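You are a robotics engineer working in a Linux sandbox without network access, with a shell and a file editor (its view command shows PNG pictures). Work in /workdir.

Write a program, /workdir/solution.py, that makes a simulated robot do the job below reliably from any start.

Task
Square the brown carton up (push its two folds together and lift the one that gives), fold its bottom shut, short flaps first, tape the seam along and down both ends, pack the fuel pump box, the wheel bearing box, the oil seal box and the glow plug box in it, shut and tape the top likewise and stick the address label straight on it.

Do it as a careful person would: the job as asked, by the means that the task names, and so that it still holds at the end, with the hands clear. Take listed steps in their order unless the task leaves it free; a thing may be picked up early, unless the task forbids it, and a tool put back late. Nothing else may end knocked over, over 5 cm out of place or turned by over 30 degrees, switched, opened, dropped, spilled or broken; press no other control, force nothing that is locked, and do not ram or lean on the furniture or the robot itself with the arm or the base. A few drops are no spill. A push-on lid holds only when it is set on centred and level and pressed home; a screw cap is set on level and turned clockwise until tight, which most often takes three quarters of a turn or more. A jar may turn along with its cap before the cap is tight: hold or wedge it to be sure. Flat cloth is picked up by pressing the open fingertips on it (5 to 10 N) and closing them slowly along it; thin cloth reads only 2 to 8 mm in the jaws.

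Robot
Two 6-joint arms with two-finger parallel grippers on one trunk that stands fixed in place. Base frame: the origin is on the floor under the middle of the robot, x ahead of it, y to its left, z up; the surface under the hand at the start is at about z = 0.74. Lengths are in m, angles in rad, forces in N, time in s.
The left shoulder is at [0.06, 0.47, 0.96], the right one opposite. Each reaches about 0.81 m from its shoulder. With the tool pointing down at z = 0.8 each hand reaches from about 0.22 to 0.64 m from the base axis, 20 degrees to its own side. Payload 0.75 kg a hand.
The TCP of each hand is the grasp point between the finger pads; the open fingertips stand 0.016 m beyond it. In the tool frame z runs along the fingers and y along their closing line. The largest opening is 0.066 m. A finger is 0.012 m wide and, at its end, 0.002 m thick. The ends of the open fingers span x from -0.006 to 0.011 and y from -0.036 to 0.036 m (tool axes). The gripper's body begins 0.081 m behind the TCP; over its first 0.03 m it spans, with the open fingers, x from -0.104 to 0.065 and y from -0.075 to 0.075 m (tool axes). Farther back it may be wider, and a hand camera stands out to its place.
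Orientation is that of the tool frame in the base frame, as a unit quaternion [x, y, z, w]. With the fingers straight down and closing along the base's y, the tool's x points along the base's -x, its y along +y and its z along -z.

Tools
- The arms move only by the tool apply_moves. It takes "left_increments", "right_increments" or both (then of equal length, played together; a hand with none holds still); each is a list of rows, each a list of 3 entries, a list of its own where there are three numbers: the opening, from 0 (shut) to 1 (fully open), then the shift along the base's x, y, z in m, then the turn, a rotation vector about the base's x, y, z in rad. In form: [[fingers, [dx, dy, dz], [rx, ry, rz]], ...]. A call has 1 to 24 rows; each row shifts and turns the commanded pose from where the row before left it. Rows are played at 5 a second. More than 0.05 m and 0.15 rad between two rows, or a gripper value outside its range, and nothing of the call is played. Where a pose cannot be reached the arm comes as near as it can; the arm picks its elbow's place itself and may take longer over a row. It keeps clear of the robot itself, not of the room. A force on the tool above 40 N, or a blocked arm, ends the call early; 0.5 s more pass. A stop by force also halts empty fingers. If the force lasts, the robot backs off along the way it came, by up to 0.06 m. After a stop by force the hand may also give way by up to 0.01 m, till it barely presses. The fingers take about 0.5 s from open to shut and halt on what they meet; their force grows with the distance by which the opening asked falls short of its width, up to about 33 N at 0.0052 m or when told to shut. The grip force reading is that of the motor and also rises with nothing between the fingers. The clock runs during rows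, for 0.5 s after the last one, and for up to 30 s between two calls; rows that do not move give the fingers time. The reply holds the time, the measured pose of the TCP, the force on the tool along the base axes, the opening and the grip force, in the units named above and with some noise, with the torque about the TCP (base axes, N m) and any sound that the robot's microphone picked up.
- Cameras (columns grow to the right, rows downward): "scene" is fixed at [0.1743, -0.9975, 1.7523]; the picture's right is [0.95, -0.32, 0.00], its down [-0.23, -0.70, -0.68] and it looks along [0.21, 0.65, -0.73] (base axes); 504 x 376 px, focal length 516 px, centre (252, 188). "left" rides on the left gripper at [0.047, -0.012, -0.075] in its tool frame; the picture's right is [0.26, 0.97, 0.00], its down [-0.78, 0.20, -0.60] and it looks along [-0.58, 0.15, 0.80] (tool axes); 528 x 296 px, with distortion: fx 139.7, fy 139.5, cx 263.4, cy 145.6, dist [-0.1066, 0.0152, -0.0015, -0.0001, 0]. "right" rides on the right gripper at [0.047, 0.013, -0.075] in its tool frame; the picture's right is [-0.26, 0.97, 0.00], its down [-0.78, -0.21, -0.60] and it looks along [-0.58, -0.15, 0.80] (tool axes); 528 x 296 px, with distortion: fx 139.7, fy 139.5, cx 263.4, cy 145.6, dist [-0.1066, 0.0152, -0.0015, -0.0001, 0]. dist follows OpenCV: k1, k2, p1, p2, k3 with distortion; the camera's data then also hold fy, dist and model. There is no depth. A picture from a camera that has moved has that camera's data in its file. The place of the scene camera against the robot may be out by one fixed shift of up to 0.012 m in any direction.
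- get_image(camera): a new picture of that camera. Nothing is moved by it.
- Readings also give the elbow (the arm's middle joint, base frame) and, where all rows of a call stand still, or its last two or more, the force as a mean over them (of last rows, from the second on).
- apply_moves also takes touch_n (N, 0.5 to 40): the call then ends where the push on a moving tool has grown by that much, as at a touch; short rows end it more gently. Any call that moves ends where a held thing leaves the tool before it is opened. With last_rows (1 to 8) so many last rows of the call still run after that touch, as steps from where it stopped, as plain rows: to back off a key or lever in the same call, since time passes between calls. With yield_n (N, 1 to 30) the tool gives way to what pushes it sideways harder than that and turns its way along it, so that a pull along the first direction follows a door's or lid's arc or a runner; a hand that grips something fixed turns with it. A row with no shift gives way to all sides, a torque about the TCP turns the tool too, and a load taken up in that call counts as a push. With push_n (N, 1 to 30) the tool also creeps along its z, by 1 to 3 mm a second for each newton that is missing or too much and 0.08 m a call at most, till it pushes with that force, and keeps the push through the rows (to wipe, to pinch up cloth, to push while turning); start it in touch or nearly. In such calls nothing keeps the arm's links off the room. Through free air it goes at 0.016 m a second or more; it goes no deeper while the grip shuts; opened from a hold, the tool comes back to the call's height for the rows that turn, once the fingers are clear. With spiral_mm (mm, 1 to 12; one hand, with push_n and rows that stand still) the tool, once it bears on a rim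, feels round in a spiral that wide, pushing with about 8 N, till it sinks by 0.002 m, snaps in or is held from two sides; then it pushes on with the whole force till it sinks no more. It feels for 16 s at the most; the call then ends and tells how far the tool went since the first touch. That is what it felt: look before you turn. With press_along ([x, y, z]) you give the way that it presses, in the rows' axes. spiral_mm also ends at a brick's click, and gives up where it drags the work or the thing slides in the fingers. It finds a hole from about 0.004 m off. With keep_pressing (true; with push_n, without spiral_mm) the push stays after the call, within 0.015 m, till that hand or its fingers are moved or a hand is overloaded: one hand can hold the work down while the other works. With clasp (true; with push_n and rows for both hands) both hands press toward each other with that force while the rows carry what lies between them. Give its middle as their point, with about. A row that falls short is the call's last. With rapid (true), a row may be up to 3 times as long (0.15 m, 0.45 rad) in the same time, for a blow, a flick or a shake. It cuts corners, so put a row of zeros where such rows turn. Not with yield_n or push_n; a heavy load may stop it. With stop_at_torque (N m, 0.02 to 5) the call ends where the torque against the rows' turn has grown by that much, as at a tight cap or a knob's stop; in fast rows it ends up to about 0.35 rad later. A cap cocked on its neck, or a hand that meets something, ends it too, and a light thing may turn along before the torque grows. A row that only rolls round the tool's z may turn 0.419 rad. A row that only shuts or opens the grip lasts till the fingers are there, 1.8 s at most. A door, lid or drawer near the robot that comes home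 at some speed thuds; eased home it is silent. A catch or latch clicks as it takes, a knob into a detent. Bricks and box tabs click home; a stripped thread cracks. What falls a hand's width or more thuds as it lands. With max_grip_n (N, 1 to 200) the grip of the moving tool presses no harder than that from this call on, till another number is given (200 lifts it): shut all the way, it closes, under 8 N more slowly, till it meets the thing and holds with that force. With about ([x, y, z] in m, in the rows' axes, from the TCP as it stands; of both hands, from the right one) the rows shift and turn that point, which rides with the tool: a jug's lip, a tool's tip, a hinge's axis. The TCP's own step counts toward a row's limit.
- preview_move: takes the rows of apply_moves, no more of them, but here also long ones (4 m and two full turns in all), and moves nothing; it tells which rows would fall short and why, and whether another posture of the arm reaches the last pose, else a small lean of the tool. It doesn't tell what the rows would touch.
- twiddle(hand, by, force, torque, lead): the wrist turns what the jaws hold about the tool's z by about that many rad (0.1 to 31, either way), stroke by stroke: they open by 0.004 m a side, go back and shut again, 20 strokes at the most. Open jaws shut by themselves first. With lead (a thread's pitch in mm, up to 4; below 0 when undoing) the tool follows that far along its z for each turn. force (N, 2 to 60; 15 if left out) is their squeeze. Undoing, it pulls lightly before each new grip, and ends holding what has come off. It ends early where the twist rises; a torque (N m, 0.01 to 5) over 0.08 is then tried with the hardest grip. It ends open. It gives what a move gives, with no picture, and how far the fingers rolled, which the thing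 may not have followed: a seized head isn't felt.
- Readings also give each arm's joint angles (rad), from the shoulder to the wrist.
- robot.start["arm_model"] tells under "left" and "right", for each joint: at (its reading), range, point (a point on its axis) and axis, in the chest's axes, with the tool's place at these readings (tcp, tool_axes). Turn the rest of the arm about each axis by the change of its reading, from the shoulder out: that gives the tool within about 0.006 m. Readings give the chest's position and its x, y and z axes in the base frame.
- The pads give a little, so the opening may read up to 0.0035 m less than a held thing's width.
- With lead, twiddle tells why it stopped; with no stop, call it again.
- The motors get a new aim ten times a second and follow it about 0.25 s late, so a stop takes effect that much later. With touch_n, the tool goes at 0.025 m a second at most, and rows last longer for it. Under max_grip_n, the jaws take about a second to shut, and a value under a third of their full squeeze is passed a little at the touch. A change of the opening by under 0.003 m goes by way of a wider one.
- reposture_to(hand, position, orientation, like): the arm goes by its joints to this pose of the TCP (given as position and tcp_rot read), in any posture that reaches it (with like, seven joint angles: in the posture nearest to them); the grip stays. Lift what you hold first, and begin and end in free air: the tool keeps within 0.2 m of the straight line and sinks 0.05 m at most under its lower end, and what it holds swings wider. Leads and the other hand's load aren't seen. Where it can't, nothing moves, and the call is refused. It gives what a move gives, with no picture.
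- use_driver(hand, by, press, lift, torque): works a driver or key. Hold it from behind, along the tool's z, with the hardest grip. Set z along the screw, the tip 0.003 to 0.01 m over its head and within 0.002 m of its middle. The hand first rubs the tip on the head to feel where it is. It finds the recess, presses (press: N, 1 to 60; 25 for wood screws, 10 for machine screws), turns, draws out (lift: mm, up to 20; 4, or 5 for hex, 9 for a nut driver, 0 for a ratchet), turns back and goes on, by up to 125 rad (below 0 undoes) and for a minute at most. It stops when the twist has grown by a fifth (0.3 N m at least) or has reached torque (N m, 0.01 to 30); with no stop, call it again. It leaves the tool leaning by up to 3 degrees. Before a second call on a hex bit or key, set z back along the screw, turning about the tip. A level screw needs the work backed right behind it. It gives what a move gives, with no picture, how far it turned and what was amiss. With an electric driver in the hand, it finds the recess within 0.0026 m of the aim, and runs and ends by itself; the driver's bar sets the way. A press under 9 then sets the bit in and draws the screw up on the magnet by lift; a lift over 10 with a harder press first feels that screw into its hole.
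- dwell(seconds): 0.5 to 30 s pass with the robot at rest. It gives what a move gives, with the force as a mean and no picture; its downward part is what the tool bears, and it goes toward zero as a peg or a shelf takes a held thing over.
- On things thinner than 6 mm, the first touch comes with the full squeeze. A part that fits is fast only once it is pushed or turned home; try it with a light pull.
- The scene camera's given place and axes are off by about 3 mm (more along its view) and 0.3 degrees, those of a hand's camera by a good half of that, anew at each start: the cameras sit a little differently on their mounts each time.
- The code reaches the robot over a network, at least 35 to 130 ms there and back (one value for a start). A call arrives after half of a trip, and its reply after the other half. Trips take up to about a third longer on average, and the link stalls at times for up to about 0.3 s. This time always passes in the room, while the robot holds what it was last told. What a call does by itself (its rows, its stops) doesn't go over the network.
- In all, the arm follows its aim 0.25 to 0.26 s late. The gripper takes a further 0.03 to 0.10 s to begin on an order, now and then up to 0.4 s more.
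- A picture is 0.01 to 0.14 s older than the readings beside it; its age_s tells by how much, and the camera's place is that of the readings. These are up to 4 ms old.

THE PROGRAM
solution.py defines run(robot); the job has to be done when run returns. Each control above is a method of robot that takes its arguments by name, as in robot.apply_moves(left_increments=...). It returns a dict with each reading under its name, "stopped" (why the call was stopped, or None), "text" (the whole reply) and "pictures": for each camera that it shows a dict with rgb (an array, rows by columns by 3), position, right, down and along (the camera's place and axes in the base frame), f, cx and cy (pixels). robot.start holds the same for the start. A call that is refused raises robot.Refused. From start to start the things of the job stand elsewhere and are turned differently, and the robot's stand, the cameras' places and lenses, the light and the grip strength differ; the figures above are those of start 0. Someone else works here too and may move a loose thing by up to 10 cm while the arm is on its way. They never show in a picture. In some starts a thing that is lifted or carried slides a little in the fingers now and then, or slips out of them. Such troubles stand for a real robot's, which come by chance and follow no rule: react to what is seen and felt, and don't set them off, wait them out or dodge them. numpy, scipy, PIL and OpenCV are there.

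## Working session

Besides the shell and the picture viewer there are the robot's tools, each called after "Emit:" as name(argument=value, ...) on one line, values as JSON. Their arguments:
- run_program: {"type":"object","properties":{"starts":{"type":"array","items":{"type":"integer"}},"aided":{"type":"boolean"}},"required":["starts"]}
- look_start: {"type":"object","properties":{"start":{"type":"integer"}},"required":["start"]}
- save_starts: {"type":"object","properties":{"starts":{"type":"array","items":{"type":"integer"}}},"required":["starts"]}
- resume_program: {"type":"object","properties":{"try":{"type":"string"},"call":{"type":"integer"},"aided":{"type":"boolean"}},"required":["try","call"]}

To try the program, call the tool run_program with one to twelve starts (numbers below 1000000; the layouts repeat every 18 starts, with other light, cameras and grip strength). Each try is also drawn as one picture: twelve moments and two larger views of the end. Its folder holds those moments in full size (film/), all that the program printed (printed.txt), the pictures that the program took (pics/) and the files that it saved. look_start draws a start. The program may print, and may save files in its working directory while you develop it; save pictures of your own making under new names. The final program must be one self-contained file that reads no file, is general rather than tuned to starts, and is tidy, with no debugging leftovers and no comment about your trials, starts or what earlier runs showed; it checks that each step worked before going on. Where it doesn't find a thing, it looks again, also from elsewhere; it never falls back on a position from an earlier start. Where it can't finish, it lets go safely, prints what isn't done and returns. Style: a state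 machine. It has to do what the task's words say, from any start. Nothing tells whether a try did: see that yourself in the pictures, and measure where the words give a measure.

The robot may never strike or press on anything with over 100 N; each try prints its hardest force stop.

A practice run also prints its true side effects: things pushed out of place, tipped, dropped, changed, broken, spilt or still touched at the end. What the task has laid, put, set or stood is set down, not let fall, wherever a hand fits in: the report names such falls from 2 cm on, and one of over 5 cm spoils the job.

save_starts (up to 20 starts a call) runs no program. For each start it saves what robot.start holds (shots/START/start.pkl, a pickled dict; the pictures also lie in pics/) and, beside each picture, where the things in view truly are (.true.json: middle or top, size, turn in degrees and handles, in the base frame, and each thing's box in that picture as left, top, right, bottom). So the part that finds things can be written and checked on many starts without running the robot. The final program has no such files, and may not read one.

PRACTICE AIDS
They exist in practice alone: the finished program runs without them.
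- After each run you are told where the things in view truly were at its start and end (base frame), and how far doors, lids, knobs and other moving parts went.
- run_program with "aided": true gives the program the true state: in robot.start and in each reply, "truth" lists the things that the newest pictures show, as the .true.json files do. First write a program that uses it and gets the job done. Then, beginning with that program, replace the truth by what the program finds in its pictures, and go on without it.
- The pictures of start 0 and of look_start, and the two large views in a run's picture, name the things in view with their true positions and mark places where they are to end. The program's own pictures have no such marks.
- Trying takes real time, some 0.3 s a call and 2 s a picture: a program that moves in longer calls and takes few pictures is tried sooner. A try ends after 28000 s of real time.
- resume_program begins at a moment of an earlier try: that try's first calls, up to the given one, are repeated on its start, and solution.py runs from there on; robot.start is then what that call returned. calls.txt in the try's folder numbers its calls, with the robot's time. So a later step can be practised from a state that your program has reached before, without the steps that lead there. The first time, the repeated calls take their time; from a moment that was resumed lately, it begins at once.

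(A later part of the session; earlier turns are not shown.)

```bash
cd /workdir && cat src/60_job.py && grep -n "class Gun" -A75 src/40_things.py && cat dev/dry4.py dev/final.sh dev/mk2.sh
```

```text
# ---------------------------------------------------------------- the job

def tip_at(point, tool):
    """The frame that has the middle of the fingertips at a point."""
    return pose(point - tool[:, 2] * FINGERTIP, tool)


def lower_tip_at(point, tool, opening):
    """The frame that has the lower one of the open fingertips at a point."""
    return tip_at(point + tool[:, 1] * np.sign(tool[2, 1]) * opening * OPENING / 2, tool)


def raised(frame, height):
    return shifted(frame, Z * height)


def carton_axes(turn, rise):
    """The carton's axes with its length along an azimuth and its UPPER flaps raised out of the level."""
    return yawed(turn) @ spin(X * rad(90 - rise))


def into_flap(carton, slant):
    """Tool axes for a pinch on an UPPER long flap, from the carton's axes."""
    along, across, up = carton.T
    return facing(pointing(-up * np.cos(rad(slant)) - along * np.sin(rad(slant)), across), -along)


SURVEY = {"right": [((0.38, -0.50, 0.98), (0, 0, 0)), ((0.44, -0.42, 0.93), (-40, 15, 0))],
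          "left": [((0.38, 0.16, 0.98), (0, 0, 0)), ((0.30, 0.22, 0.92), (-20, 30, 0)),
                   ((0.38, 0.02, 0.94), (-60, 40, 0)), ((0.36, 0.0, 1.0), (-70, 45, -90)),
                   ((0.40, 0.08, 0.92), (-90, 0, 0))],
          "right again": [((0.40, -0.22, 1.02), (0, 0, 0)), ((0.38, -0.04, 0.93), (30, 10, 0)),
                          ((0.34, -0.14, 0.94), (60, 45, 0)), ((0.42, -0.28, 0.98), (150, 15, 0)),
                          ((0.30, -0.32, 0.94), (20, 35, 0))]}
LOOKOUTS = {"left": np.array([(0.38, 0.22, 0.97), (0.36, 0.03, 1.0), (0.52, 0.2, 1.0)]),
            "right": np.array([(0.36, -0.48, 0.98), (0.52, -0.4, 1.02), (0.4, -0.2, 1.04)])}
HANDOVER = vec(0.36, 0.0)              # where both hands reach the bench
HOOK = vec(0.012, -0.1258, 0)          # where, on the flat carton, a finger first meets its rim
SHOWN = pose((0.31, -0.2, 1.07), into_flap(carton_axes(-135, 50), 25))
COURSE = 150                           # the azimuth of the carton's length while it is worked on
ROLLER = 0.012                         # the radius of the tape gun's roller
BRIM = BENCH + 2 * HINGES[NEAR]        # nothing in the carton may stand higher
PACKING = 10                           # the hand's tilt toward the end of the carton that it fills
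SPRUNG = vec(50, 80, 50, 80)           # the flaps' angles when they were shut but are let go untaped
CREASING = 3                           # seconds for which a flap is held bent
VISITS = {"survey": 2, "pack": 40, "take_gun": 12, "recover": 14}        # how often a state may come up; else 6
RESUME = {"stand_up": "fold_short", "lay_label": "take_label", "press_label": "check_label"}
SEALING = ("fold_long", "shut", "take_gun", "tape", "put_gun_back", "check_tape")
UNSEEN = [(pose((0.5, 0, 0.77)), vec(0.7, 1.6, 0.1)), (pose((0.72, -0.2, 0.87)), vec(0.3, 0.8, 0.28))]


class Job:
    """The state machine. Each state is a method that does a step, checks it and names the next."""

    def __init__(self, robot):
        self.rig = Rig(robot, self.obstacles)
        self.left, self.right = self.rig.arms
        self.flat, self.gun, self.leaflet = FlatCarton("brown carton"), Gun(), Leaflet("leaflet")
        self.feeder, self.boxes = Feeder("address label"), [Box(name) for name in BOXES]
        self.things = [self.flat, self.gun, self.leaflet, self.feeder, *self.boxes]
        self.carton, self.upright, self.in_hand, self.packed, self.seams = None, False, set(), [], 0
        self.visits, self.failed, self.borrowed = Counter(), None, None

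    def standing(self, *ignored):
        """Everything that stands about and is not in a hand."""
        things = [thing for thing in self.things if thing.found] + [self.carton] * bool(self.carton)
        return [thing for thing in things if thing not in self.in_hand and thing not in ignored]

    def obstacles(self, *ignored):
        return [block for thing in self.standing(*ignored) for block in thing.blocks()] or UNSEEN

    def park(self, arm):
        """Takes an arm aside, to where it least hides the middle of the bench from the scene camera."""
        def hiding(frame):
            q, merit = arm.posture_for([frame])
            balls = body(arm.side, q, OPENING) if merit > 1 else np.array([[*self.eye, 1.0]])
            lines = np.linspace(self.eye, np.column_stack([patch(0.3, 0.5, (0.42, -0.1)), np.full(16, 0.82)]), 40)
            return (norm(lines[:, :, None] - balls[:, :3], axis=3) < balls[:, 3] + 0.02).any((0, 2)).sum()

        side = -SIDES[arm.side]
        places = [(0.36, 0.27, 1.03), (0.33, 0.45, 1.03), (0.3, 0.62, 1.03), (0.45, 0.35, 1.08)]
        frames = [pose((x, y * side, z), leaning(azimuth(vec(x, y * side, 0) - SHOULDERS[arm.side]), 10))
                  for x, y, z in places]
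        if min(norm(place(frame) - place(arm.aim)) for frame in frames) > 0.01:
            arm.travel(min(frames, key=hiding))

    def look(self, *cameras):
        return [self.rig.shot(camera) for camera in cameras]

    def room(self, *ignored):
        """A function that gives for points how far they are from the things on the bench."""
        return distance_to(self.obstacles(*ignored))

    def find_again(self, thing, *cameras):
        """Looks where a thing is now, from elsewhere too if need be; tells how far it is from where it was."""
        before, shots = thing.x.copy(), self.look(*cameras)
        if not locate(thing, shots, self.standing(thing), before, 0.13):
            self.search(thing)
            return np.inf
        thing.x[2] = before[2] + wrap(thing.x[2] - before[2], thing.symmetry)
        return norm(thing.x[:2] - before[:2])

    def still_there(self, thing, *cameras):
        """Looks at a thing till two looks agree; tells whether it has stayed near where it was."""
        before = thing.x.copy()
        for _ in range(6):
            change = self.find_again(thing, *cameras)
            if change < 0.002 or change == np.inf:
                break
        return change < 0.002 and norm(thing.x[:2] - before[:2]) < 0.012 and abs(thing.x[2] - before[2]) < 12

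    def roam(self):
        """Pictures from all over the bench, by the hands that are free and at last by the scene camera."""
        self.visits["roam"] += 1
        for arm in (arm for arm in self.rig.arms if not arm.loads and not len(arm.cargo)):
            arm.grip = 1.0
            for where in LOOKOUTS[arm.side] + heading(137 * self.visits["roam"]) * 0.03:
                with suppress(Trouble):
                    arm.travel(pose(where, leaning(azimuth(where - SHOULDERS[arm.side]), 10)))
                    yield self.rig.shot(arm.side)
            self.park(arm)
        yield self.rig.shot("scene")

    def search(self, thing):
        for _ in range(2):
            if locate(thing, list(self.roam()), self.standing(thing)):
                thing.found = True
                return
        raise Trouble(f"the {thing.name} is not in sight")

    def drag(self, arm, thing, grip, goal):
        """Slides a thing over the bench with the fingertips pressed on its top."""
        arm.travel(raised(thing.frame() @ grip, 0.1), thing.frame() @ grip, goal @ grip)
        if not self.still_there(thing, arm.side, "scene"):
            return
        arm.move(raised(thing.frame() @ grip, 0.01))
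        arm.settle()
        arm.touch(-Z, 0.025, f"the {thing.name}")
        arm.press(-Z * 4 + unit(place(goal) - place(thing.frame()) + Z * 1e-9) * FLAT * 3)
        arm.move(raised(goal @ grip, place(arm.aim)[2] - place(goal @ grip)[2]), speed=0.05)
        arm.let_up(Z * 0.12)
        thing.put(goal)
        self.find_again(thing, arm.side, "scene")

    def follow(self, shots, shift=0.008, turn=2.5, corner=0.0, flaps=0.0):
        """Lays the carton's model on new pictures; the numbers tell how far it may be out."""
        carton, trials = self.carton, []
        free = (vec(1, 0.3, 0.8), vec(0.4, 1, 0.4)) if carton.hanging else (FLAT, Z)
        spread = np.r_[free[0] * shift, free[1] * turn, corner, np.broadcast_to(flaps, 4), np.zeros(4)]
        plays, others = [shot.play for shot in shots if shot.side], self.standing(carton)
        carton.put(carton.frame())
        before = carton.x.copy()
        for doubt, reaches in ((1, (14, 8)), (3, (30, 14, 8))):
            carton.x = before.copy()
            carton.believe(spread * doubt)
            fit([carton], shots, [carton], reaches, others)
            quality = fit([carton], shots, [carton, *plays], (), others).quality()
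            trials.append((quality - 0.015 * doubt, quality, carton.x.copy()))
            if quality > 0.385:
                break
        _, carton.quality, carton.x = max(trials, key=first)
        if len(trials) > 1: log('   wide',['%.2f'%t[1] for t in trials]) #DEV

    def survey(self):
        rig, start = self.rig, self.rig.robot.start["pictures"]
        self.eye = np.array(start["scene"]["position"])
        shots = [rig.shot("scene", start["scene"])]
        for name, views in SURVEY.items():
            arm = getattr(self, name.split()[0])
            arm.reposture(arm.aim_q)
            for where, how in views:
                arm.travel(pose(where, leaning(*how)))
                shots.append(rig.shot(arm.side))
            if name != "right":
                self.park(arm)
        shots.append(rig.shot("scene"))
        calibrate(rig, self.things, shots)
        self.edge = bench_edge([shots[0], shots[-1]])
        for arm in rig.arms:
            arm.aim_q = arm.q
        for thing in self.things:
            if not thing.found:
                self.search(thing)
        self.left_end = max(thing.x[1] for thing in self.things)
        return "lay_out"

197:class Gun(Thing):
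198-    """The tape gun: x runs to its nose, the roller stands out toward -y, and it is meant to lie with z up."""
199-    HANDLE, ROLL, ROLLER = vec(-0.0865, -0.017, 0.029), vec(0.0378, 0.009, 0.029), vec(0.142, -0.051, 0.029)
200-    PLATE = level([(-0.036, 0.023), (0.07, 0.021), (0.15, -0.048), (0.14, -0.06), (-0.036, -0.034)], 0.0)
201-    RESTS = {0: (0, 0.029), 90: (7, 0.046), 180: (4, 0.027), -90: (21, 0.05)}    # side: its nose's rise, its height
202-    parts = [(HANDLE, (0.129, 0.0215, 0.031)), (ROLL, (0.11, 0.11, 0.05)),
203-             ((0.125, -0.035, 0.029), (0.058, 0.056, 0.056))]
204-    probes = [("red", 0.04, patch(0.12, 0.014, HANDLE[:2]), 0.5),
205-              ("red", 0.054, patch(0.04, 0.04, ROLL[:2]), 0.4),
206-              ("orange", 0.053, circle(ROLL, 0.047)[:, 0, :2], 0.4),
207-              ("red", 0.04, border(0.15, 0.06, HANDLE[:2]), -0.4)]
208-
209-    def __init__(self):
210-        super().__init__("tape gun")
211-        self.lay(0)
212-
213-    def lay(self, side):
214-        """Sets the side on which it lies, as a turn about its length."""
215-        rise, height = self.RESTS[side]
216-        self.side = side
217-        self.rest = pose(Z * height, spin(-Y * rad(rise)) @ spin(X * rad(side))) @ pose(Z * -self.HANDLE[2])
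218-        handle, tape = apply(self.rest, self.HANDLE), apply(self.rest, circle(self.ROLL, 0.047)[1:7, 0])
219-        self.probes = [("red", handle[2], patch(0.12, 0.014, handle[:2]), 0.8),
220-                       ("orange", tape[:, 2].mean(), tape[:, :2], 0.5),
221-                       ("red", handle[2], border(0.15, 0.08, handle[:2]), -0.4)] if side else Gun.probes
222-
223-    def ways_to_lie(self):
224-        return list(self.RESTS)
225-
226-    def frame(self):
227-        return self.footing() @ self.rest
228-
229-    def rims(self):
230-        """The height and radius of each circle that shows on the roll."""
231-        return [(0.024, 0.055), (0.024, 0.0377)] + [(-0.024, 0.055)] * bool(self.side)
232-
233-    def edges(self):
234-        lines = [circle(self.ROLL + Z * height, radius) for height, radius in self.rims()]
235-        lines += [outline(self.PLATE)] * bool(self.side)
236-        return np.concatenate([block_edges(*self.blocks()[0]), apply(self.frame(), np.concatenate(lines))])
237-
238-    def faces(self):
239-        solids = [self.blocks()[0], (self.frame() @ pose(self.ROLL), vec(0.085, 0.085, 0.046))]
240-        solids += [(self.frame() @ pose((0.027, -0.007, 0.002)), vec(0.126, 0.058, 0.001))] * bool(self.side)
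241-        return np.concatenate([block_faces(*solid) for solid in solids])
242-
243-
244-class HeldGun(Gun):
245-    """The tape gun in the jaws. Its numbers are a shift of the grip and a turn about it."""
246-    GRIP = vec(-0.048, -0.017, 0.029)
247-
248-    def __init__(self, arm, slant):
249-        super().__init__()
250-        self.arm, self.x = arm, vec(0, 0, 0, 0, slant + 5, 0)
251-
252-    def hold(self):
253-        """Its frame in the tool's axes."""
254-        return pose(axes=spin(X * np.pi)) @ pose(self.x[:3], spin(rad(self.x[3:]))) @ pose(-self.GRIP)
255-
256-    def frame(self):
257-        return self.arm.frame @ self.hold()
258-
259-    def rims(self):
260-        return super().rims() + [(-0.024, 0.055)]
261-
262-
263-LEFT, NEAR, RIGHT, FAR = range(4)
264-UPPER, LOWER = 0, 1
265-LENGTH, WIDTH, CARD, FLAP = 0.22, 0.15, 0.0035, 0.076
266-HINGES = vec(0.0505, 0.047, 0.0505, 0.047)
267-TOP = HINGES[LEFT] + CARD / 2                        # from the carton's middle to the outside of its shut flaps
268-
269-
270-class Carton(Unknown):
271-    """The carton as four hinged walls with eight flaps.
272-
exec(open('/workdir/dev/dry3.py').read().rsplit("if __name__",1)[0])
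#!/bin/bash
# builds the self-contained program
cd /workdir; cat src/[0-9]*.py | grep -v '#DEV$' > solution.py; python3 -m py_compile solution.py; rm -f dev/resume.txt
grep -nE '\b(log|show|truth|gunlog|labellog|terr|mm|sketch|SPY)\(' solution.py; wc -l solution.py; awk 'length>120{print FILENAME": "FNR": "length}' solution.py
#!/bin/bash
# mk2.sh exp.py [try call]
cd /workdir; cat src/[0-9]*.py dev/harness.py dev/$1 > solution.py; python3 -m py_compile solution.py
if [ -n "$2" ]; then echo "$2 $3" > dev/resume.txt; else rm -f dev/resume.txt; fi
```

```bash
cd /workdir && ls -d */ && ls tries | tail -15 && cat tries/105_start103/printed.txt && ls tries/105_start103/ && wc -l tries/105_start103/calls.txt
```

```text
__pycache__/
dev/
keep/
pics/
runs/
shots/
src/
start0/
v/ls: cannot access 'tries': No such file or directory
cat: tries/105_start103/printed.txt: No such file or directory
```

```bash
cd /workdir && ls runs | tail -14 && cat runs/105_start103/printed.txt && ls runs/105_start103/ && wc -l runs/105_start103/calls.txt && cat dev/dry3.py && cat src/20_kinematics.py && grep -n "def leaning" -A12 src/10_geometry.py
```

```text
103_start67
104_start50
105_start100
105_start101
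105_start102
105_start103
105_start104
105_start105
105_start106
105_start107
105_start108
105_start109
105_start110
105_start111
pack: a move was cut short (stopped in row 4 (right hand): the held thing left the tool; the commanded pose is now the measured one)
pack: a move was cut short (stopped in row 4 (right hand): the held thing left the tool; the commanded pose is now the measured one)
pack: a move was cut short (stopped in row 4 (right hand): the held thing left the tool; the commanded pose is now the measured one)
take_gun: a move was cut short (stopped in row 8 (right hand): the held thing left the tool; the commanded pose is now the measured one)
take_gun: a move was cut short (stopped in row 9 (right hand): the held thing left the tool; the commanded pose is now the measured one)
tape: a move was cut short (stopped in row 16 (right hand): the held thing left the tool; the commanded pose is now the measured one)
fetch_gun: the right arm does not reach [ 0.65 -0.61  0.87]
fetch_gun: the right arm does not reach [ 0.65 -0.61  0.87]
fetch_gun: the right arm does not reach [ 0.65 -0.61  0.87]
fetch_gun: the right arm does not reach [ 0.65 -0.61  0.87]
Not done: put the tape gun back
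take_gun: the right arm does not reach [ 0.65 -0.61  0.87]
Not done: put the tape gun back
take_gun: the right arm does not reach [ 0.65 -0.61  0.87]
Not done: put the tape gun back
Not done: fold and tape its top, stick the label straight on it
calls.txt
film
film.png
pics
printed.txt
solution.py
1425 runs/105_start103/calls.txt
"""from saved dry states: dry3.py state layouts"""
exec(open('/workdir/dev/dry2.py').read().split("if __name__")[0])
import copy
class P(pickle.Pickler):
    def persistent_id(s,o):
        if isinstance(o,Fake): return 'R'
def save(job,k,state):
    with open(f'/tmp/dry_{k}_{state}.pkl','wb') as f: P(f).dump(job)
def load(k,state):
    st=pickle.load(open(f'/workdir/shots/{k}/start.pkl','rb')); r=Fake(st); r.dwell=lambda **k:st
    class U(pickle.Unpickler):
        def persistent_load(s,n): return r
    job=St.job=U(open(f'/tmp/dry_{k}_{state}.pkl','rb')).load()
    St.lee={'left':9,'right':9}; St.gap=St.stand=9; St.th=(9,''); St.rep=St.rows=0; St.state=state; St.hops=''; St.t0=time.process_time()
    return job
if __name__=='__main__':
    state=sys.argv[1]
    for k in map(int,sys.argv[2:]):
        def stop(s): save(s,k,state); return 'end'
        setattr(Job,state,stop); dry(k,False)
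# ---------------------------------------------------------------- the arms' model

SIDES = {"left": -1.0, "right": 1.0}
SHOULDERS = {"left": vec(0.06, 0.47, 0.96), "right": vec(0.06, -0.47, 0.96)}
UPPER_ARM, CRANK, FOREARM, HAND = np.hypot(0.3, 0.06), np.arctan2(0.06, 0.3), 0.3, 0.2
LIMITS = np.array([[-3.054, -1.815, 0.035, -3.054, -1.832, -3.054],
                   [3.054, 1.221, 3.106, 3.054, 2.199, 3.054]])
OPENING, FINGERTIP = 0.066, 0.016
BULK = 30                                            # so many of an arm's balls come before its fingers


def chain(side, q):
    """The tool's frame, with a point on each joint's axis and that axis."""
    sign, frame, points, lines = SIDES[side], np.eye(3), [SHOULDERS[side]] * 2, []
    for joint, line in enumerate((Z * sign, Y, Y, Z * sign, Y, Z * sign)):
        lines.append(frame @ line)
        frame = frame @ spin(line * q[joint])
        if joint == 1:
            points.append(points[0] + frame @ vec(0.06, 0, 0.3))
        elif joint == 2:
            points += [points[2] + frame[:, 2] * FOREARM] * 3
    return pose(points[3] + frame[:, 2] * HAND, frame), np.array(points), np.array(lines)


def forward(side, q):
    return chain(side, q)[0]


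def postures(side, tool):
    """The joint angles that give a tool frame, limits aside: none, or one for each wrist."""
    sign, wrist = SIDES[side], place(tool) - tool[:3, 2] * HAND - SHOULDERS[side]
    cosine = (wrist @ wrist - UPPER_ARM ** 2 - FOREARM ** 2) / (2 * UPPER_ARM * FOREARM)
    if abs(cosine) > 1:
        return []
    swing, bend = np.arctan2(wrist[1], wrist[0]), np.arccos(cosine)
    lean = (np.arctan2(norm(wrist[:2]), wrist[2])
            - np.arctan2(FOREARM * np.sin(bend), UPPER_ARM + FOREARM * cosine))
    m = (spin(Z * swing) @ spin(Y * (lean + bend))).T @ axes(tool)
    return [vec(sign * swing, lean - CRANK, bend + CRANK, sign * np.arctan2(k * m[1, 2], k * m[0, 2]),
                k * np.arccos(np.clip(m[2, 2], -1, 1)), sign * np.arctan2(k * m[2, 1], -k * m[2, 0]))
            for k in (1, -1)]


def posture_near(side, tool, q):
    found = [q + wrap(other - q, 2 * np.pi) for other in postures(side, tool)]
    return min(found, key=lambda other: np.abs(other - q).sum(), default=None)


def leeway(q):
    """How far a posture is from the joint limits and from a straight wrist or elbow."""
    return min((q - LIMITS[0]).min(), (LIMITS[1] - q).min(), abs(q[4]), q[2] - CRANK)


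def leeway_along(side, q, frames):
    """The least leeway on straight moves through the frames; below 0 where they fail."""
    least, last = leeway(q), forward(side, q)
    for frame in frames:
        for step in between(last, frame, 0.03, 0.1):
            q = posture_near(side, step, q)
            if q is None or least < 0:
                return -1.0
            least = min(least, leeway(q))
        last = frame
    return least


def body(side, q, width):
    """Balls (x, y, z, radius) that cover the arm and its hand."""
    tool, points, _ = chain(side, q)
    balls = [(0, y, -0.096, 0.03) for y in np.linspace(-0.055, 0.055, 5)]
    balls += [(0.05, 0, -0.085, 0.025), (-0.045, 0, -0.12, 0.028), (-0.085, 0, -0.125, 0.033),
              (0, 0, -0.14, 0.038), (0, 0, -0.2, 0.045)]
    balls += [(k * 0.014, j * (width / 2 + 0.022), -0.07, 0.016) for k in (1, -1) for j in (1, -1)]
    for z, radius in ((0.011, 0.005), (0.002, 0.007), (-0.01, 0.009), (-0.025, 0.012),
                      (-0.043, 0.016), (-0.065, 0.02)):
        balls += [(0, k * (width / 2 + radius * 0.8), z, radius) for k in (1, -1)]
    balls = np.array(balls)
    balls[:, :3] = apply(tool, balls[:, :3])
    links = np.vstack([np.linspace(points[1], points[2], 8), np.linspace(points[2], points[3], 8)])
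    return np.vstack([np.column_stack([links, np.full(len(links), 0.04)]), balls])


116:def leaning(toward, tilt, roll=0.0):
117-    """Tool axes with the fingers swung out of the vertical toward an azimuth."""
118-    return yawed(toward) @ spin(-Y * rad(tilt)) @ np.diag([-1.0, 1, -1]) @ yawed(roll)
119-
120-
121-def facing(tool, camera_side):
122-    """The same grip, rolled by half a turn if that brings the camera to the given side."""
123-    return tool if tool[:, 0] @ camera_side > 0 else tool @ yawed(180)
124-
125-
```

```bash
cd /workdir && cat src/65_pack.py && ls dev && cat dev/x3.py dev/x8.py
```

```text
    # -------- packing

    def berth(self, box):
        """The right hand's frame for a box in the carton: two stacks, one at either end."""
        frame, order = self.carton.frame(), self.boxes.index(box)
        for side in (1, -1) if order < 2 else (-1, 1):
            course = frame[:3, 0] * side
            spot = pose((place(frame) + course * (0.046 if order == 1 else 0.05)) * FLAT, yawed(azimuth(course)))
            under = apply(spot, level(patch(*box.size[:2]), 0))
            floor = max([BENCH + 2 * CARD] + [other.top() for other in self.packed
                                              if distance_to(other.blocks())(under + Z * other.top()).min() < 0.001])
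            if floor + box.size[2] < BRIM:
                return tip_at(place(spot) + Z * (floor + box.size[2] - BITE), leaning(azimuth(course), PACKING, 180))
        raise Trouble(f"no room for the {box.name} in the carton")

    def inside(self, box):
        return (np.abs(apply(inv(self.carton.frame()), place(box.frame()))[:2]) < (LENGTH / 2, WIDTH / 2)).all()

    def picks(self, box, frame, grips, ease):
        """Merit, arm and grip for each way to lift a box from a place, the best first."""
        heights, slack = ((0, 0.06, 0.12), 0.025) if self.inside(box) else ([0], 0.0)
        picks = [(min(ease[arm](raised(frame @ grip, height), slack) for height in heights) - 5 * norm(place(grip)[:2]),
                  arm, grip) for arm in ease for grip in grips]
        return sorted((pick for pick in picks if pick[0] > 0.1), key=first, reverse=True)

    def spots(self, box, keep_clear=()):
        """Free places on the bench for a box, the nearest first."""
        room, rim = self.room(box), level(border(max(box.size[0], box.size[2]), box.size[1]), 0.015)
        for point in sorted(patch(0.4, 1.1, (0.46, -0.21), 35), key=lambda point: norm(point - box.x[:2])):
            on_bench = point[0] > self.edge + 0.055 and point[1] < self.left_end
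            if on_bench and all(norm(point - other) > 0.18 for other in keep_clear):
                spots = [pose((*point, BENCH), yawed(turn)) for turn in range(0, box.symmetry, 30)]
                yield from (spot for spot in spots if room(apply(spot, rim)).min() > 0.015)

    def next_hop(self, box, keep_clear=()):
        """The arm, its grip on a box and the box's next frame on the bench, or no frame if it can go right in.

        keep_clear: the box is only to get away from these points."""
        right, ease = self.right, {arm: arm.ease(box, OPENING) for arm in self.rig.arms}
        lifting, packing, level_turn = box.lifting_grips(), box.grips([PACKING], [180]), [np.eye(4)]
        if box.size[2] > box.size[0]:
            turns = [pose(Z * box.size[0] / 2, yawed(turn) @ spin(Y * rad(angle))) @ pose(Z * -box.size[2] / 2)
                     for turn, angle in product((0, 180), (90, -90))]
            ways = [(box.grips((35, 45, 55), (0, 180)), turns, []), (lifting, level_turn, box.grips([45], (0, 180)))]
        elif keep_clear:
            ways = [(lifting, level_turn, [])]
        else:
            for merit, arm, grip in self.picks(box, box.frame(), packing, {right: ease[right]}):
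                if merit > 0.4:
                    return arm, grip, None
            ways = [(lifting, level_turn, packing), (lifting, level_turn, box.grips((20, 30, 40), [0]))]
        for grips, turns, onward in ways:
            best, picks = (0.1, None), self.picks(box, box.frame(), grips, ease)
            for spot in self.spots(box, keep_clear) if picks else ():
                limit = max((ease[right](spot @ grip) for grip in onward), default=1) - 0.4
                for (merit, arm, grip), turn in product(picks, turns):
                    if min(merit, limit) > best[0]:
                        hop = min(merit, limit, ease[arm](spot @ turn @ grip)), (arm, grip, spot @ turn)
                        best = max(best, hop, key=first)
                if best[0] > min(0.5, picks[0][0] - 0.01):
                    break
            if best[1]:
                return best[1]

    def draw_near(self, box):
        """Drags a box that no hand can lift to where one can. Tells whether there was a way to."""
        start, room = box.frame(), self.room(box)
        ease = {arm: arm.ease(box, OPENING) for arm in self.rig.arms}
        if self.picks(box, start, box.lifting_grips(), ease):
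            return False
        touches = []
        for arm in self.rig.arms:
            rating, toward = arm.ease(box, 0), azimuth(place(start) - SHOULDERS[arm.side]) - box.x[2]
            for turn, tilt, roll in product(range(-75, 76, 15), (15, 30, 38, 45, 55), (0, 90, -90)):
                grip = tip_at(Z * box.size[2], leaning(toward + turn, tilt, roll))
                touches.append((rating(start @ grip) * (1 - abs(turn) / 300 - abs(tilt - 30) / 100), rating, arm, grip))
        touches = sorted(touches, key=first)[-12:]
        rim = apply(start, level(border(*box.size[:2]), 0.015))
        for way in (heading(toward) * length for length in np.arange(0.04, 0.2, 0.02) for toward in range(0, 360, 30)):
            goal = shifted(start, way)
            free = min(room(rim + way * share).min() for share in np.linspace(0.1, 1, 10)) > 0.008
            picks = self.picks(box, goal, box.lifting_grips(), ease) if free and goal[0, 3] > self.edge + 0.055 else []
            if picks and picks[0][0] > 0.5:
                merit, arm, grip = max(((min(merit, rating(goal @ grip)), arm, grip)
                                        for merit, rating, arm, grip in touches), key=first)
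                if merit > 0.15:
                    log('   drag',box.name,arm.side,mm(way),'tilt%.0f'%deg(np.arccos(-grip[2,2])),merit) #DEV
                    arm.fingers(0.0)
                    self.drag(arm, box, grip, goal)
                    return True
        return False

    def pick(self, arm, box, grip):
        """Lifts a box. Tells whether it was still where it had been seen."""
        depth = 0.12 if self.inside(box) else 0.0
        arm.travel(raised(box.frame() @ grip, depth + 0.07), box.frame() @ grip, wrist=1)
        if not self.still_there(box, arm.side):
            return False
        arm.move(raised(box.frame() @ grip, 0.028))
        arm.settle()
        if not self.still_there(box, arm.side):
            return False
        arm.straddle(box.frame() @ grip, 0.023, f"the {box.name}")
        arm.fingers(0.0)
        self.in_hand.add(box)
        arm.take(apply(box.frame(), level(patch(*box.size[:2], count=3), box.size[2] / 2)), box.size[2] * 0.6)
        arm.shift(Z * (depth * 1.25 + 0.04), speed=0.06)
        self.check_hold(arm, box)
        return True

    def check_hold(self, arm, box):
        if not -0.005 < arm.width - box.size[1] < 0.003:
            raise Trouble(f"the {box.name} is not in the {arm.side} hand")

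    def set_down(self, arm, box, grip, goal, floor=BENCH):
        arm.move(raised(goal, 0.008), speed=0.06)
        arm.settle(Z, 0.002)
        self.check_hold(arm, box)
        arm.feel(-Z, 0.016, force=3)
        frame = arm.frame @ inv(grip)
        if frame[2, 2] < 0.5:
            frame = pose(apply(frame, Z * box.size[2] / 2) * FLAT, yawed(azimuth(frame[:3, 1]) - 90))
            box.lay(box.size[::-1])
        box.put(frame)
        box.floor = floor
        arm.release(min((box.size[1] + 0.014) / OPENING, 1.0))
        self.in_hand.remove(box)

    def pack(self):
        """Takes the next box a step on: into the carton, or to where the right hand can take it from."""
        waiting = [box for box in self.boxes if box not in self.packed]
        if not waiting:
            return "fold_short"
        for arm in self.rig.arms:
            arm.grip = 1.0
            self.park(arm)
        box, hop, busy = waiting[0], self.next_hop(waiting[0]), [waiting[0].x[:2], HANDOVER]
        self.visits[box.name] += self.inside(box)
        if self.inside(box) and box.top() < BRIM and (not hop or self.visits[box.name] > 4):
            print(f"The {box.name} stays in the carton as it has fallen")
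            self.packed.append(box)
            return "pack"
        if not hop and self.draw_near(box):
            return "pack"
        for gap, other in sorted(((norm(other.x[:2] - busy, axis=1).min(), other) for other in waiting[1:]), key=first):
            if not hop and gap < 0.16:
                box, hop = other, self.next_hop(other, busy)
        if not hop:
            raise Trouble(f"no way to bring the {waiting[0].name} to the carton")
        arm, grip, spot = hop
        log('   hop',box.name,arm.side,'tilt%.0f'%deg(np.arccos(-grip[2,2])),spot is not None and mm(place(spot))) #DEV
        if not self.pick(arm, box, grip):
            return "pack"
        if spot is None:
            self.stow(box, grip)
        else:
            arm.travel(raised(spot @ grip, 0.04), spot @ grip)
            self.set_down(arm, box, grip, spot @ grip)
            arm.shift(Z * 0.07)
            self.find_again(box, arm.side)
        return "pack"

    def stow(self, box, grip):
        right = self.right
        right.travel(raised(self.berth(box), 0.19), self.berth(box))
        self.follow(self.look("right", "left", "scene"), corner=1, flaps=2)
        right.move(raised(self.berth(box), 0.1))
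        right.settle()
        self.set_down(right, box, grip, self.berth(box), (self.berth(box) @ inv(grip))[2, 3])
        right.shift(Z * 0.03, speed=0.05)
        right.move(raised(self.berth(box), 0.16))
        shots = self.look("right")
        self.follow(shots + self.look("scene"), corner=1, flaps=2)
        if not locate(box, shots, [self.carton], box.x, 0.03):
            self.in_hand.add(box)
            raise Trouble(f"the {box.name} is not seen in its place in the carton")
        log('   packed',box.name,terr(box),'%.2f'%box.quality,mm(apply(inv(self.carton.frame()),place(box.frame())))) #DEV
        self.packed.append(box)

    def find_fallen(self, box, shots):
        """Finds a box that is not where it was meant to be: on the bench, or else in the carton."""
        tops = [(vec(*other.x[:2], other.top()), 0.05) for other in self.packed]
        if not locate_fallen(box, shots, self.standing(box), tops):
            raise Trouble(f"the {box.name} is not in sight")
        if self.inside(box):
            box.floor = max(box.floor, BENCH + 2 * CARD)
        self.in_hand.remove(box)

a1.py
ana.py
brief.py
cam.py
dry.py
dry2.py
dry3.py
dry4.py
dryall.sh
drypatch.py
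e1.py
e2.py
e3.py
e4.py
e5.py
e6.py
e7.py
e8.py
f1.py
f2.py
f3.py
final.sh
g1.py
g2.py
g3.py
g4.py
g5.py
g6.py
g7.py
h1.py
h2.py
h3.py
h4.py
h5.py
h6.py
h7.py
harness.py
kin.py
last.sh
layouts.py
lib0.py
lib1.py
mk.sh
mk2.sh
moved.py
off.py
offl.py
pnp.py
s1.py
s2.py
s3.py
show.sh
shown.sh
sub.py
t1.py
tile.py
track.py
unwrap.py
vbox.py
vis0.py
world.pkl
x1.py
x2.py
x3.py
x4.py
x5.py
x6.py
x7.py
x8.py
def run(robot): steps(robot)
def run(robot):
    light(); droppings({'fuel pump box':[(0.19,0,0),(0.07,0,0)],'wheel bearing box':[(0.19,0,0),(0.07,0,0)],'oil seal box':[(0.19,0,0)],'glow plug box':[(0.19,0,0)]}); steps(robot,stop=('fold_short',))
```

```bash
cd /workdir && grep -n "left the tool" runs/105_start103/calls.txt | cut -c1-220; sed -n 1,5p runs/105_start103/calls.txt | cut -c1-200; ls runs/105_start103/film; ls runs/105_start103/pics | tail -8; cat dev/harness.py
```

```text
1 0.8 s reposture_to
2 3.9 s apply_moves
3 4.0 s get_image
4 6.9 s apply_moves
5 7.0 s get_image
00_0s.png
01_173s.png
02_335s.png
03_671s.png
04_907s.png
05_1193s.png
06_1306s.png
07_1500s.png
08_1564s.png
09_1867s.png
10_1997s.png
11_2120s.png
966_right.json
966_right.png
967_left.json
967_left.png
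968_scene.json
968_scene.png
999_right.json
999_right.png
# ======== DEV HARNESS ========
import pickle, os, builtins, time, traceback, json, sys
_LOG=open('log.txt','w')
def log(*a): builtins.print(*a,file=_LOG,flush=True)
def fm(v,d=0): return '('+','.join(f'{x:.{d}f}' for x in v)+')'
def mm(v): return fm(np.asarray(v)*1000)
class Spy:
    def __init__(s,robot,n=0):
        s.r=robot; s.n=n; s.start=robot.start; s.Refused=robot.Refused; s.last=robot.start; s.truth={}; s.rig=None; s.calls=[]; s.verbose=False; s.deep=0; s.tc=None; s.seen={}
        s.note(robot.start)
    def note(s,r):
        s.fresh={t['name']:t for t in r.get('truth',[]) or []}; s.truth.update(s.fresh)
    def __getattr__(s,name):
        if name not in('apply_moves','get_image','reposture_to','dwell','preview_move'): raise AttributeError(name)
        f=getattr(s.r,name)
        def call(**k):
            try: r=f(**k)
            except s.Refused as e: log('   REFUSED',name,str(e)[:200]); raise
            s.n+=1
            if name=='get_image':
                s.note(r); c=k['camera']
                pickle.dump((c,r['pictures'][c],r.get('truth'),{a:v for a,v in s.last.items() if a not in('pictures','truth')}),open(f'p{s.n:04d}.pkl','wb'))
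            else:
                s.last=r
                for l in r['text'].split('\n'):
                    if not re.match(r"(time_s|left_|right_|chest |(left|right) joints allow|heard: (rip, )*rip$)",l): log(f'      NOTE #{s.n}',l[:220])
                if s.rig:
                    for a in s.rig.arms:
                        if name=='reposture_to' and k['hand']==a.side or a.side+'_increments' in k:
                            s.calls.append((s.n,name,a.side,a.command,a.trend.copy(),a.trim.copy(),a.aim_q-a.offsets.x,dict(a.loads),np.delete(r[a.side+'_joint angles'],2),r[a.side+'_contact_force'],r[a.side+'_torque'],r['time_s']))
            return r
        return call
def show(tag,*arms):
    for a in arms:
        sh,sw=difference(a.aim,a.frame); log(f'{tag} #{SPY.n} {a.side[0]} {mm(place(a.frame))} e{mm(sh)} r{fm(deg(sw))} F{fm(a.force)} w{a.width*1000:.1f} lee{leeway(a.q):.2f}')
class _P(pickle.Pickler):
    def persistent_id(s,o):
        if isinstance(o,Spy): return 'SPY'
        if isinstance(o,type) and globals().get(o.__name__) is o: return o.__name__
class _U(pickle.Unpickler):
    def persistent_load(s,n): return globals()[n]
WALLS=('front','right','back','left')
def terr(t):
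    n={'tape gun':'red tape gun'}.get(t.name,t.name); d=SPY.truth.get(n)
    if isinstance(t,FlatCarton):
        if 'brown carton back wall' not in SPY.truth or 'brown carton left wall' not in SPY.truth: return '?'
        a,b=[np.array(SPY.truth[f'brown carton {n} wall']['centre']) for n in('left','back')]; u=unit((b-a)*FLAT); x=vec(*(a+u*0.11)[:2],azimuth(u))
    elif d is None: return '?'
    else: x=vec(*d['centre'][:2],d['yaw'])
    return '(%.0f,%.0f,%.0f)'%(*(t.x-x)[:2]*1000,wrap((t.x-x)[2],t.symmetry))
def true_carton(things,guess=None):
    """true carton in its own numbering: UPPER = bottom flaps"""
    from scipy.optimize import least_squares
    c=Carton(np.eye(4),SPY.__dict__.get('th',2.0)); c.hanging=False; c.x[7:]=SPY.__dict__.get('fl',0); parts=[]
    for n,t in things.items():
        w=n.split()
        if n=='brown carton' and 'centre' in t: parts.append((0,None,t))
        elif n.startswith('brown carton') and 'now' in t:
            k=WALLS.index(w[2])
            if w[3]=='wall': parts.append((k,None,t)); c.x[6]=180-t['now'] if k==2 else t['now']
            else: e=int(w[3]=='top'); parts.append((k,e,t)); c.flaps[e,k]=t['now']
    SPY.th,SPY.fl=c.x[6],c.x[7:].copy()
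    if len(parts)<3: return None
    def res(x):
        c.put(pose(x[:3],spin(x[3:]))); m=c.walls()[0]
        return np.concatenate([(m[k] if e is None else c.flap_point(k,FLAP/2,end=e))-t['centre'] for k,e,t in parts])
    best=min((least_squares(res,np.r_[parts[0][2]['centre'],r]) for r in (vec(1.2,-1.2,-1.2),vec(0,0,2.5),vec(1.5,2.6,0))),key=lambda r:r.cost); res(best.x); c.n=len(parts)
    return c
def cstr(c):
    f=c.frame(); return f"o{mm(place(f))} az{azimuth(f[:3,0]):.0f} w{fm(f[:3,2],2)} th{c.x[6]:.0f} U{fm(c.flaps[0])} L{fm(c.flaps[1])}"
def truth(tag='',*cams):
    d={}
    for c in cams or ('scene',): SPY.get_image(camera=c); d.update(SPY.fresh)
    c=true_carton(d); log(f'   TRUTH {tag} #{SPY.n}',c and cstr(c)); return c
def mark(job,state):
    with open(f'job_{SPY.n}.pkl','wb') as f: _P(f).dump((job,state,SPY.truth))
    log(f"=== {state} at call {SPY.n} t={SPY.last['time_s']:.0f} cpu={time.process_time()-T0:.0f}")
    pickle.dump(SPY.calls,open('calls.pkl','wb'))
def begin(robot):
    global SPY,T0
    T0=time.process_time(); SPY=Spy(robot)
    if os.path.exists('/workdir/dev/resume.txt'):
        t,n=open('/workdir/dev/resume.txt').read().split(); SPY.n=int(n)
        job,state,SPY.truth=_U(open(f'/workdir/runs/{t}/job_{n}.pkl','rb')).load()
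    else:
        pickle.dump(robot.start,open('start.pkl','wb')); job,state=Job(SPY),'survey'
    SPY.rig=job.rig; job.rig.read(robot.start)
    for k,v in Job(SPY).__dict__.items(): job.__dict__.setdefault(k,v)
    'rest' in job.gun.__dict__ or job.gun.lay(0); 'held_gun' not in job.__dict__ or 'rest' in job.held_gun.__dict__ or job.held_gun.lay(0)
    job.__dict__.setdefault('left_end',0.2); [a.__dict__.setdefault('short',False) for a in job.rig.arms]; job.rig.__dict__.setdefault('gains',{c:np.ones(3) for c in job.rig.mounts})
    return job,state
def report(job):
    log('  ',' '.join(f"{t.name[:4]} {getattr(t,'quality',0):.2f}{terr(t)}" for t in job.things)); log('  ',*[fm(deg(a.offsets.x),1) for a in job.rig.arms])

def cerr(job):
    """tracker against truth"""
    c=job.carton; t=true_carton(SPY.seen)
    if t is None: return 'no truth'
    if getattr(job,'upright',False):
        t.put(t.frame()@pose(axes=spin(X*np.pi))); t.x[6]=180-t.x[6]; t.x[7:]=t.flaps[::-1][:,[2,1,0,3]].ravel().copy()
    if t.frame()[:3,0]@c.frame()[:3,0]<0: t.put(t.frame()@pose(axes=spin(Z*np.pi))); t.x[7:]=t.flaps[:,[2,3,0,1]].ravel().copy()
    sh,sw=difference(t.frame(),c.frame()); SPY.tc=t
    return f"{cstr(t)} | q{getattr(c,'quality',0):.2f} e{mm(sh)} r{fm(deg(sw))} th{c.x[6]-t.x[6]:+.0f} U{fm(c.flaps[0]-t.flaps[0])}"
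def instrument():
    look,follow,again=Job.look,Job.follow,Job.find_again
    def look2(s,*cams):
        out=[]
        for c in cams: out+=look(s,c); SPY.seen.update(SPY.fresh)
        SPY.shots=out; return out
    def follow2(s,*a,**k):
        c=s.carton; prior=(c.frame(),c.x[6:].copy()); r=follow(s,*a,**k); log(f'  follow #{SPY.n}',cerr(s))
        t=getattr(SPY,'tc',None); SPY.seen={}
        with open(f'f{SPY.n:04d}.pkl','wb') as f: _P(f).dump((prior,a,k,t and (t.frame(),t.x[6:].copy()),[(x.rgb,) for x in []],[(a.offsets.x,) for a in s.rig.arms],{n:m.x for n,m in s.rig.mounts.items()}))
        return r
    def again2(s,t,*a,**k):
        d=again(s,t,*a,**k); SPY.seen={}; log(f'  again #{SPY.n} {t.name} moved {d*1000:.0f} q{t.quality:.2f} at{mm(t.x[:2])}{t.x[2]:.0f} err{terr(t)}'); return d
    Job.look,Job.follow,Job.find_again=look2,follow2,again2
    def wrapm(name):
        f=getattr(Arm,name)
        def g(s,*a,**k):
            top=not getattr(SPY,'deep',0); SPY.deep=getattr(SPY,'deep',0)+1
            try: r=f(s,*a,**k)
            finally: SPY.deep-=1
            if top and SPY.verbose: show(f'    {name}:{sys._getframe(1).f_lineno-Job.__init__.__code__.co_firstlineno}',s)
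            return r
        setattr(Arm,name,g)
    for n in ('move','shift','fingers','settle','feel','touch','press','travel','let_up','release'): wrapm(n)
def steps(robot,stop=(),verbose=(),skip=None,go_on=True,limit=200,setup={}):
    job,state=begin(robot); job.__dict__.update(setup); instrument(); state=skip or state
    try:
        n=0
        while state!='done' and state not in stop and (n:=n+1)<limit:
            SPY.verbose=state in verbose; nx=job.advance(state)
            if nx=='recover' and not go_on: mark(job,nx); break
            if state=='survey': SPY.seen={}; report(job); log('   edge',job.edge)
            state=nx; mark(job,state)
    except Trouble as e:
        log('TROUBLE',state,e); show('',*job.rig.arms); truth('trouble','scene','left','right')
    if job.rig.sounds: log('sounds',set(job.rig.sounds))
    return job

def gunerr(job):
    t=SPY.seen.get('red tape gun'); g=job.held_gun; f=g.frame()
    if not t: return 'gun not seen'
    c=np.array(t['centre']); h=np.array(t['handles'][0]); ec=c-apply(f,(0,0,0.029)); eh=h-apply(f,Gun.HANDLE-X*0.007)
    r=apply(f,Gun.ROLLER)+ec+(ec-eh)*1.5; tc=true_carton(SPY.seen) if len(SPY.seen)>3 else None
    cf=(tc or job.carton).frame() if not getattr(job,'upright',False) else job.carton.frame(); l=apply(inv(cf),r)-Z*0.0523
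    return f"x{mm(g.x[:3])}{fm(g.x[3:])} truth-est centre{mm(axes(job.carton.frame()).T@ec)} handle{mm(axes(job.carton.frame()).T@eh)} tilt{t.get('tilt')} roller in carton{mm(l)} "+(f'o{mm(place(tc.frame()))}' if tc else '')
def gunlog(job,tag):
    job.look('left','scene'); log('   GUN',tag,f'#{SPY.n}',gunerr(job).split('roller in')[-1],'T%.2f'%(job.right.torque@job.carton.frame()[:3,1]),'w%.1f'%(job.right.width*1000),job.rig.sounds.count('rip'),set(job.rig.sounds)); SPY.seen={}
_fg=Job.follow_gun
def _fg2(s,*a,**k):
    r=_fg(s,*a,**k); log(f'  follow_gun #{SPY.n}',gunerr(s)); SPY.seen={}
    for i,x in enumerate(SPY.shots): sketch(x,[s.held_gun],f'gun{SPY.n}_{i}.png',s.standing())
    return r
Job.follow_gun=_fg2
def sketch(shot,things,name,others=(),sc=2):
    ev=Evidence(things,[shot],[],5,others); im=cv2.resize(shot.rgb[...,::-1],None,fx=sc,fy=sc,interpolation=cv2.INTER_CUBIC)
    for u,s in zip(ev.pixels,ev.support() if len(ev.edge) else []): cv2.circle(im,tuple(np.round((u+0.5)*sc-0.5).astype(int)),1,(0,255,0) if s>0.5 else (255,0,255),-1)
    cv2.imwrite(name,im)
def labellog(job,tag):
    SPY.seen={}; job.look('right','scene'); t=SPY.seen.get('address label'); a=job.left
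    log('   LABEL',tag,f'#{SPY.n}',t and f"in tool{mm(apply(inv(a.frame),t['centre']))} in carton{mm(apply(inv(job.carton.frame()),t['centre']))} yaw{t['yaw']} tilt{t.get('tilt')} size{mm(t['size'])}",'w%.1f'%(a.width*1000),'F'+fm(a.force)); SPY.seen={}
def inject(plan):
    """plan: list of (state, side, rows): opens that hand after so many rows with cargo in free air in that state"""
    plan=list(plan); adv=Job.advance; call=Rig.call; st={'state':None,'rows':0}
    def advance(s,state):
        st['state'],st['rows'],st['job']=state,0,s; return adv(s,state)
    def call2(s,arms,control,**k):
        if plan and plan[0][0]==st['state']:
            _,side,n=plan[0]; a=getattr(s,side); key=side+'_increments'
            if key in k and len(a.cargo) and 'press' not in a.loads:
                if st['rows']+len(k[key])>=n:
                    m=max(n-st['rows'],1); plan.pop(0)
                    k={x:v[:m]+[[0.8 if x==key else v[0][0],[0,0,0],[0,0,0]]]*4+[[v[0][0],[0,0,0],[0,0,0]]]*4 for x,v in k.items()}
                    r=control(**k); s.read(r)
                    for b in arms: b.rest()
                    log('   INJECTED',st['state'],n,mm(place(a.frame)),fm(a.frame[:3,2],2)); d={}
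                    for c in ('scene','left','right'): SPY.get_image(camera=c); d.update(SPY.fresh)
                    for t in d.values():
                        if 'gun' in t['name'] or 'label' in t['name'] or t['name'].endswith(' box'): log('      ',t['name'],t['centre'],t['yaw'],'tilt',t.get('tilt'))
                    raise Trouble('injected slip')
                st['rows']+=len(k[key])
        return call(s,arms,control,**k)
    Job.advance,Rig.call=advance,call2
def gunpose(tag):
    d={}
    for c in ('scene','right'): SPY.get_image(camera=c); d.update(SPY.fresh)
    t=d.get('red tape gun'); show('   GUN '+tag,SPY.rig.right)
    if t: v=np.array(t['centre'])-t['handles'][0]; log('      ',t['centre'],t['yaw'],'tilt',t.get('tilt'),'handle',t['handles'][0],'lean %.0f'%deg(np.arccos(-unit(v)[2])))
def light():
    global gunlog,labellog,truth
    full=truth; gunlog=labellog=lambda *a:None
    truth=lambda tag='',*c: full(tag,*c) if tag=='trouble' else None
def chaos(robot,boxes=2,guns=1,rates=(110,160)):
    """drops what is carried at random rows"""
    rng=np.random.default_rng(int(abs(robot.start['left_position'][0])*1e6+np.asarray(robot.start['pictures']['scene']['rgb']).sum()))
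    left={'box':[rng.integers(5,rates[0]*2) for _ in range(boxes)],'gun':[rng.integers(5,rates[1]*2) for _ in range(guns)]}
    adv=Job.advance; call=Rig.call; st={'state':None}
    def advance(s,state):
        st['state']=state; return adv(s,state)
    def call2(s,arms,control,**k):
        kind={'pack':'box','take_gun':'gun','tape':'gun','put_gun_back':'gun'}.get(st['state'])
        for a in arms:
            key=a.side+'_increments'
            if kind and left[kind] and key in k and len(a.cargo) and 'press' not in a.loads:
                if len(k[key])<left[kind][0]: left[kind][0]-=len(k[key]); continue
                m=max(left[kind].pop(0),1)
                k={x:v[:m]+[[0.95 if x==key else v[0][0],[0,0,0],[0,0,0]]]*4+[[v[0][0],[0,0,0],[0,0,0]]]*4 for x,v in k.items()}
                for i in range(0,len(k[key]),24): s.read(control(**{x:v[i:i+24] for x,v in k.items()}))
                for b in arms: b.rest()
                log('   INJECTED',st['state'],mm(place(a.frame)),fm(a.frame[:3,2],2))
                raise Trouble('injected slip')
        return call(s,arms,control,**k)
    Job.advance,Rig.call=advance,call2
_lf=locate_fallen
def locate_fallen(t,*a,**k):
    r=_lf(t,*a,**k); d=SPY.truth.get({'tape gun':'red tape gun'}.get(t.name,t.name)) or {}
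    log('   FALLEN',t.name,r,'%.2f'%t.quality,getattr(t,'side',None) if isinstance(t,Gun) else mm(t.size),mm([*t.x[:2],t.floor]),'%.0f'%t.x[2],'TRUE',d.get('centre'),d.get('yaw'),'tilt',d.get('tilt')); return r
def droppings(plan):
    """plan: box name -> list of (height, dx, dy) over its berth from which it is let fall, one for each try to stow it"""
    stow=Job.stow
    def stow2(s,box,grip):
        if not plan.get(box.name): return stow(s,box,grip)
        h,dx,dy=plan[box.name].pop(0); a=s.right; b=shifted(s.berth(box),axes(s.carton.frame())@vec(dx,dy,0))
        a.travel(raised(b,max(h,0.19)),*([b] if h<0.19 else [])); a.move(raised(b,h)); a.fingers(0.95); a.fingers(0.0)
        SPY.get_image(camera='right'); t=SPY.fresh.get(box.name)
        log('   INJECTED',box.name,h,dx,dy,t and (mm(apply(inv(s.carton.frame()),t['centre'])),'yaw %.0f'%wrap(t['yaw']-azimuth(s.carton.frame()[:3,0]),180),'tilt',t.get('tilt')))
        raise Trouble('injected slip')
    Job.stow=stow2
```

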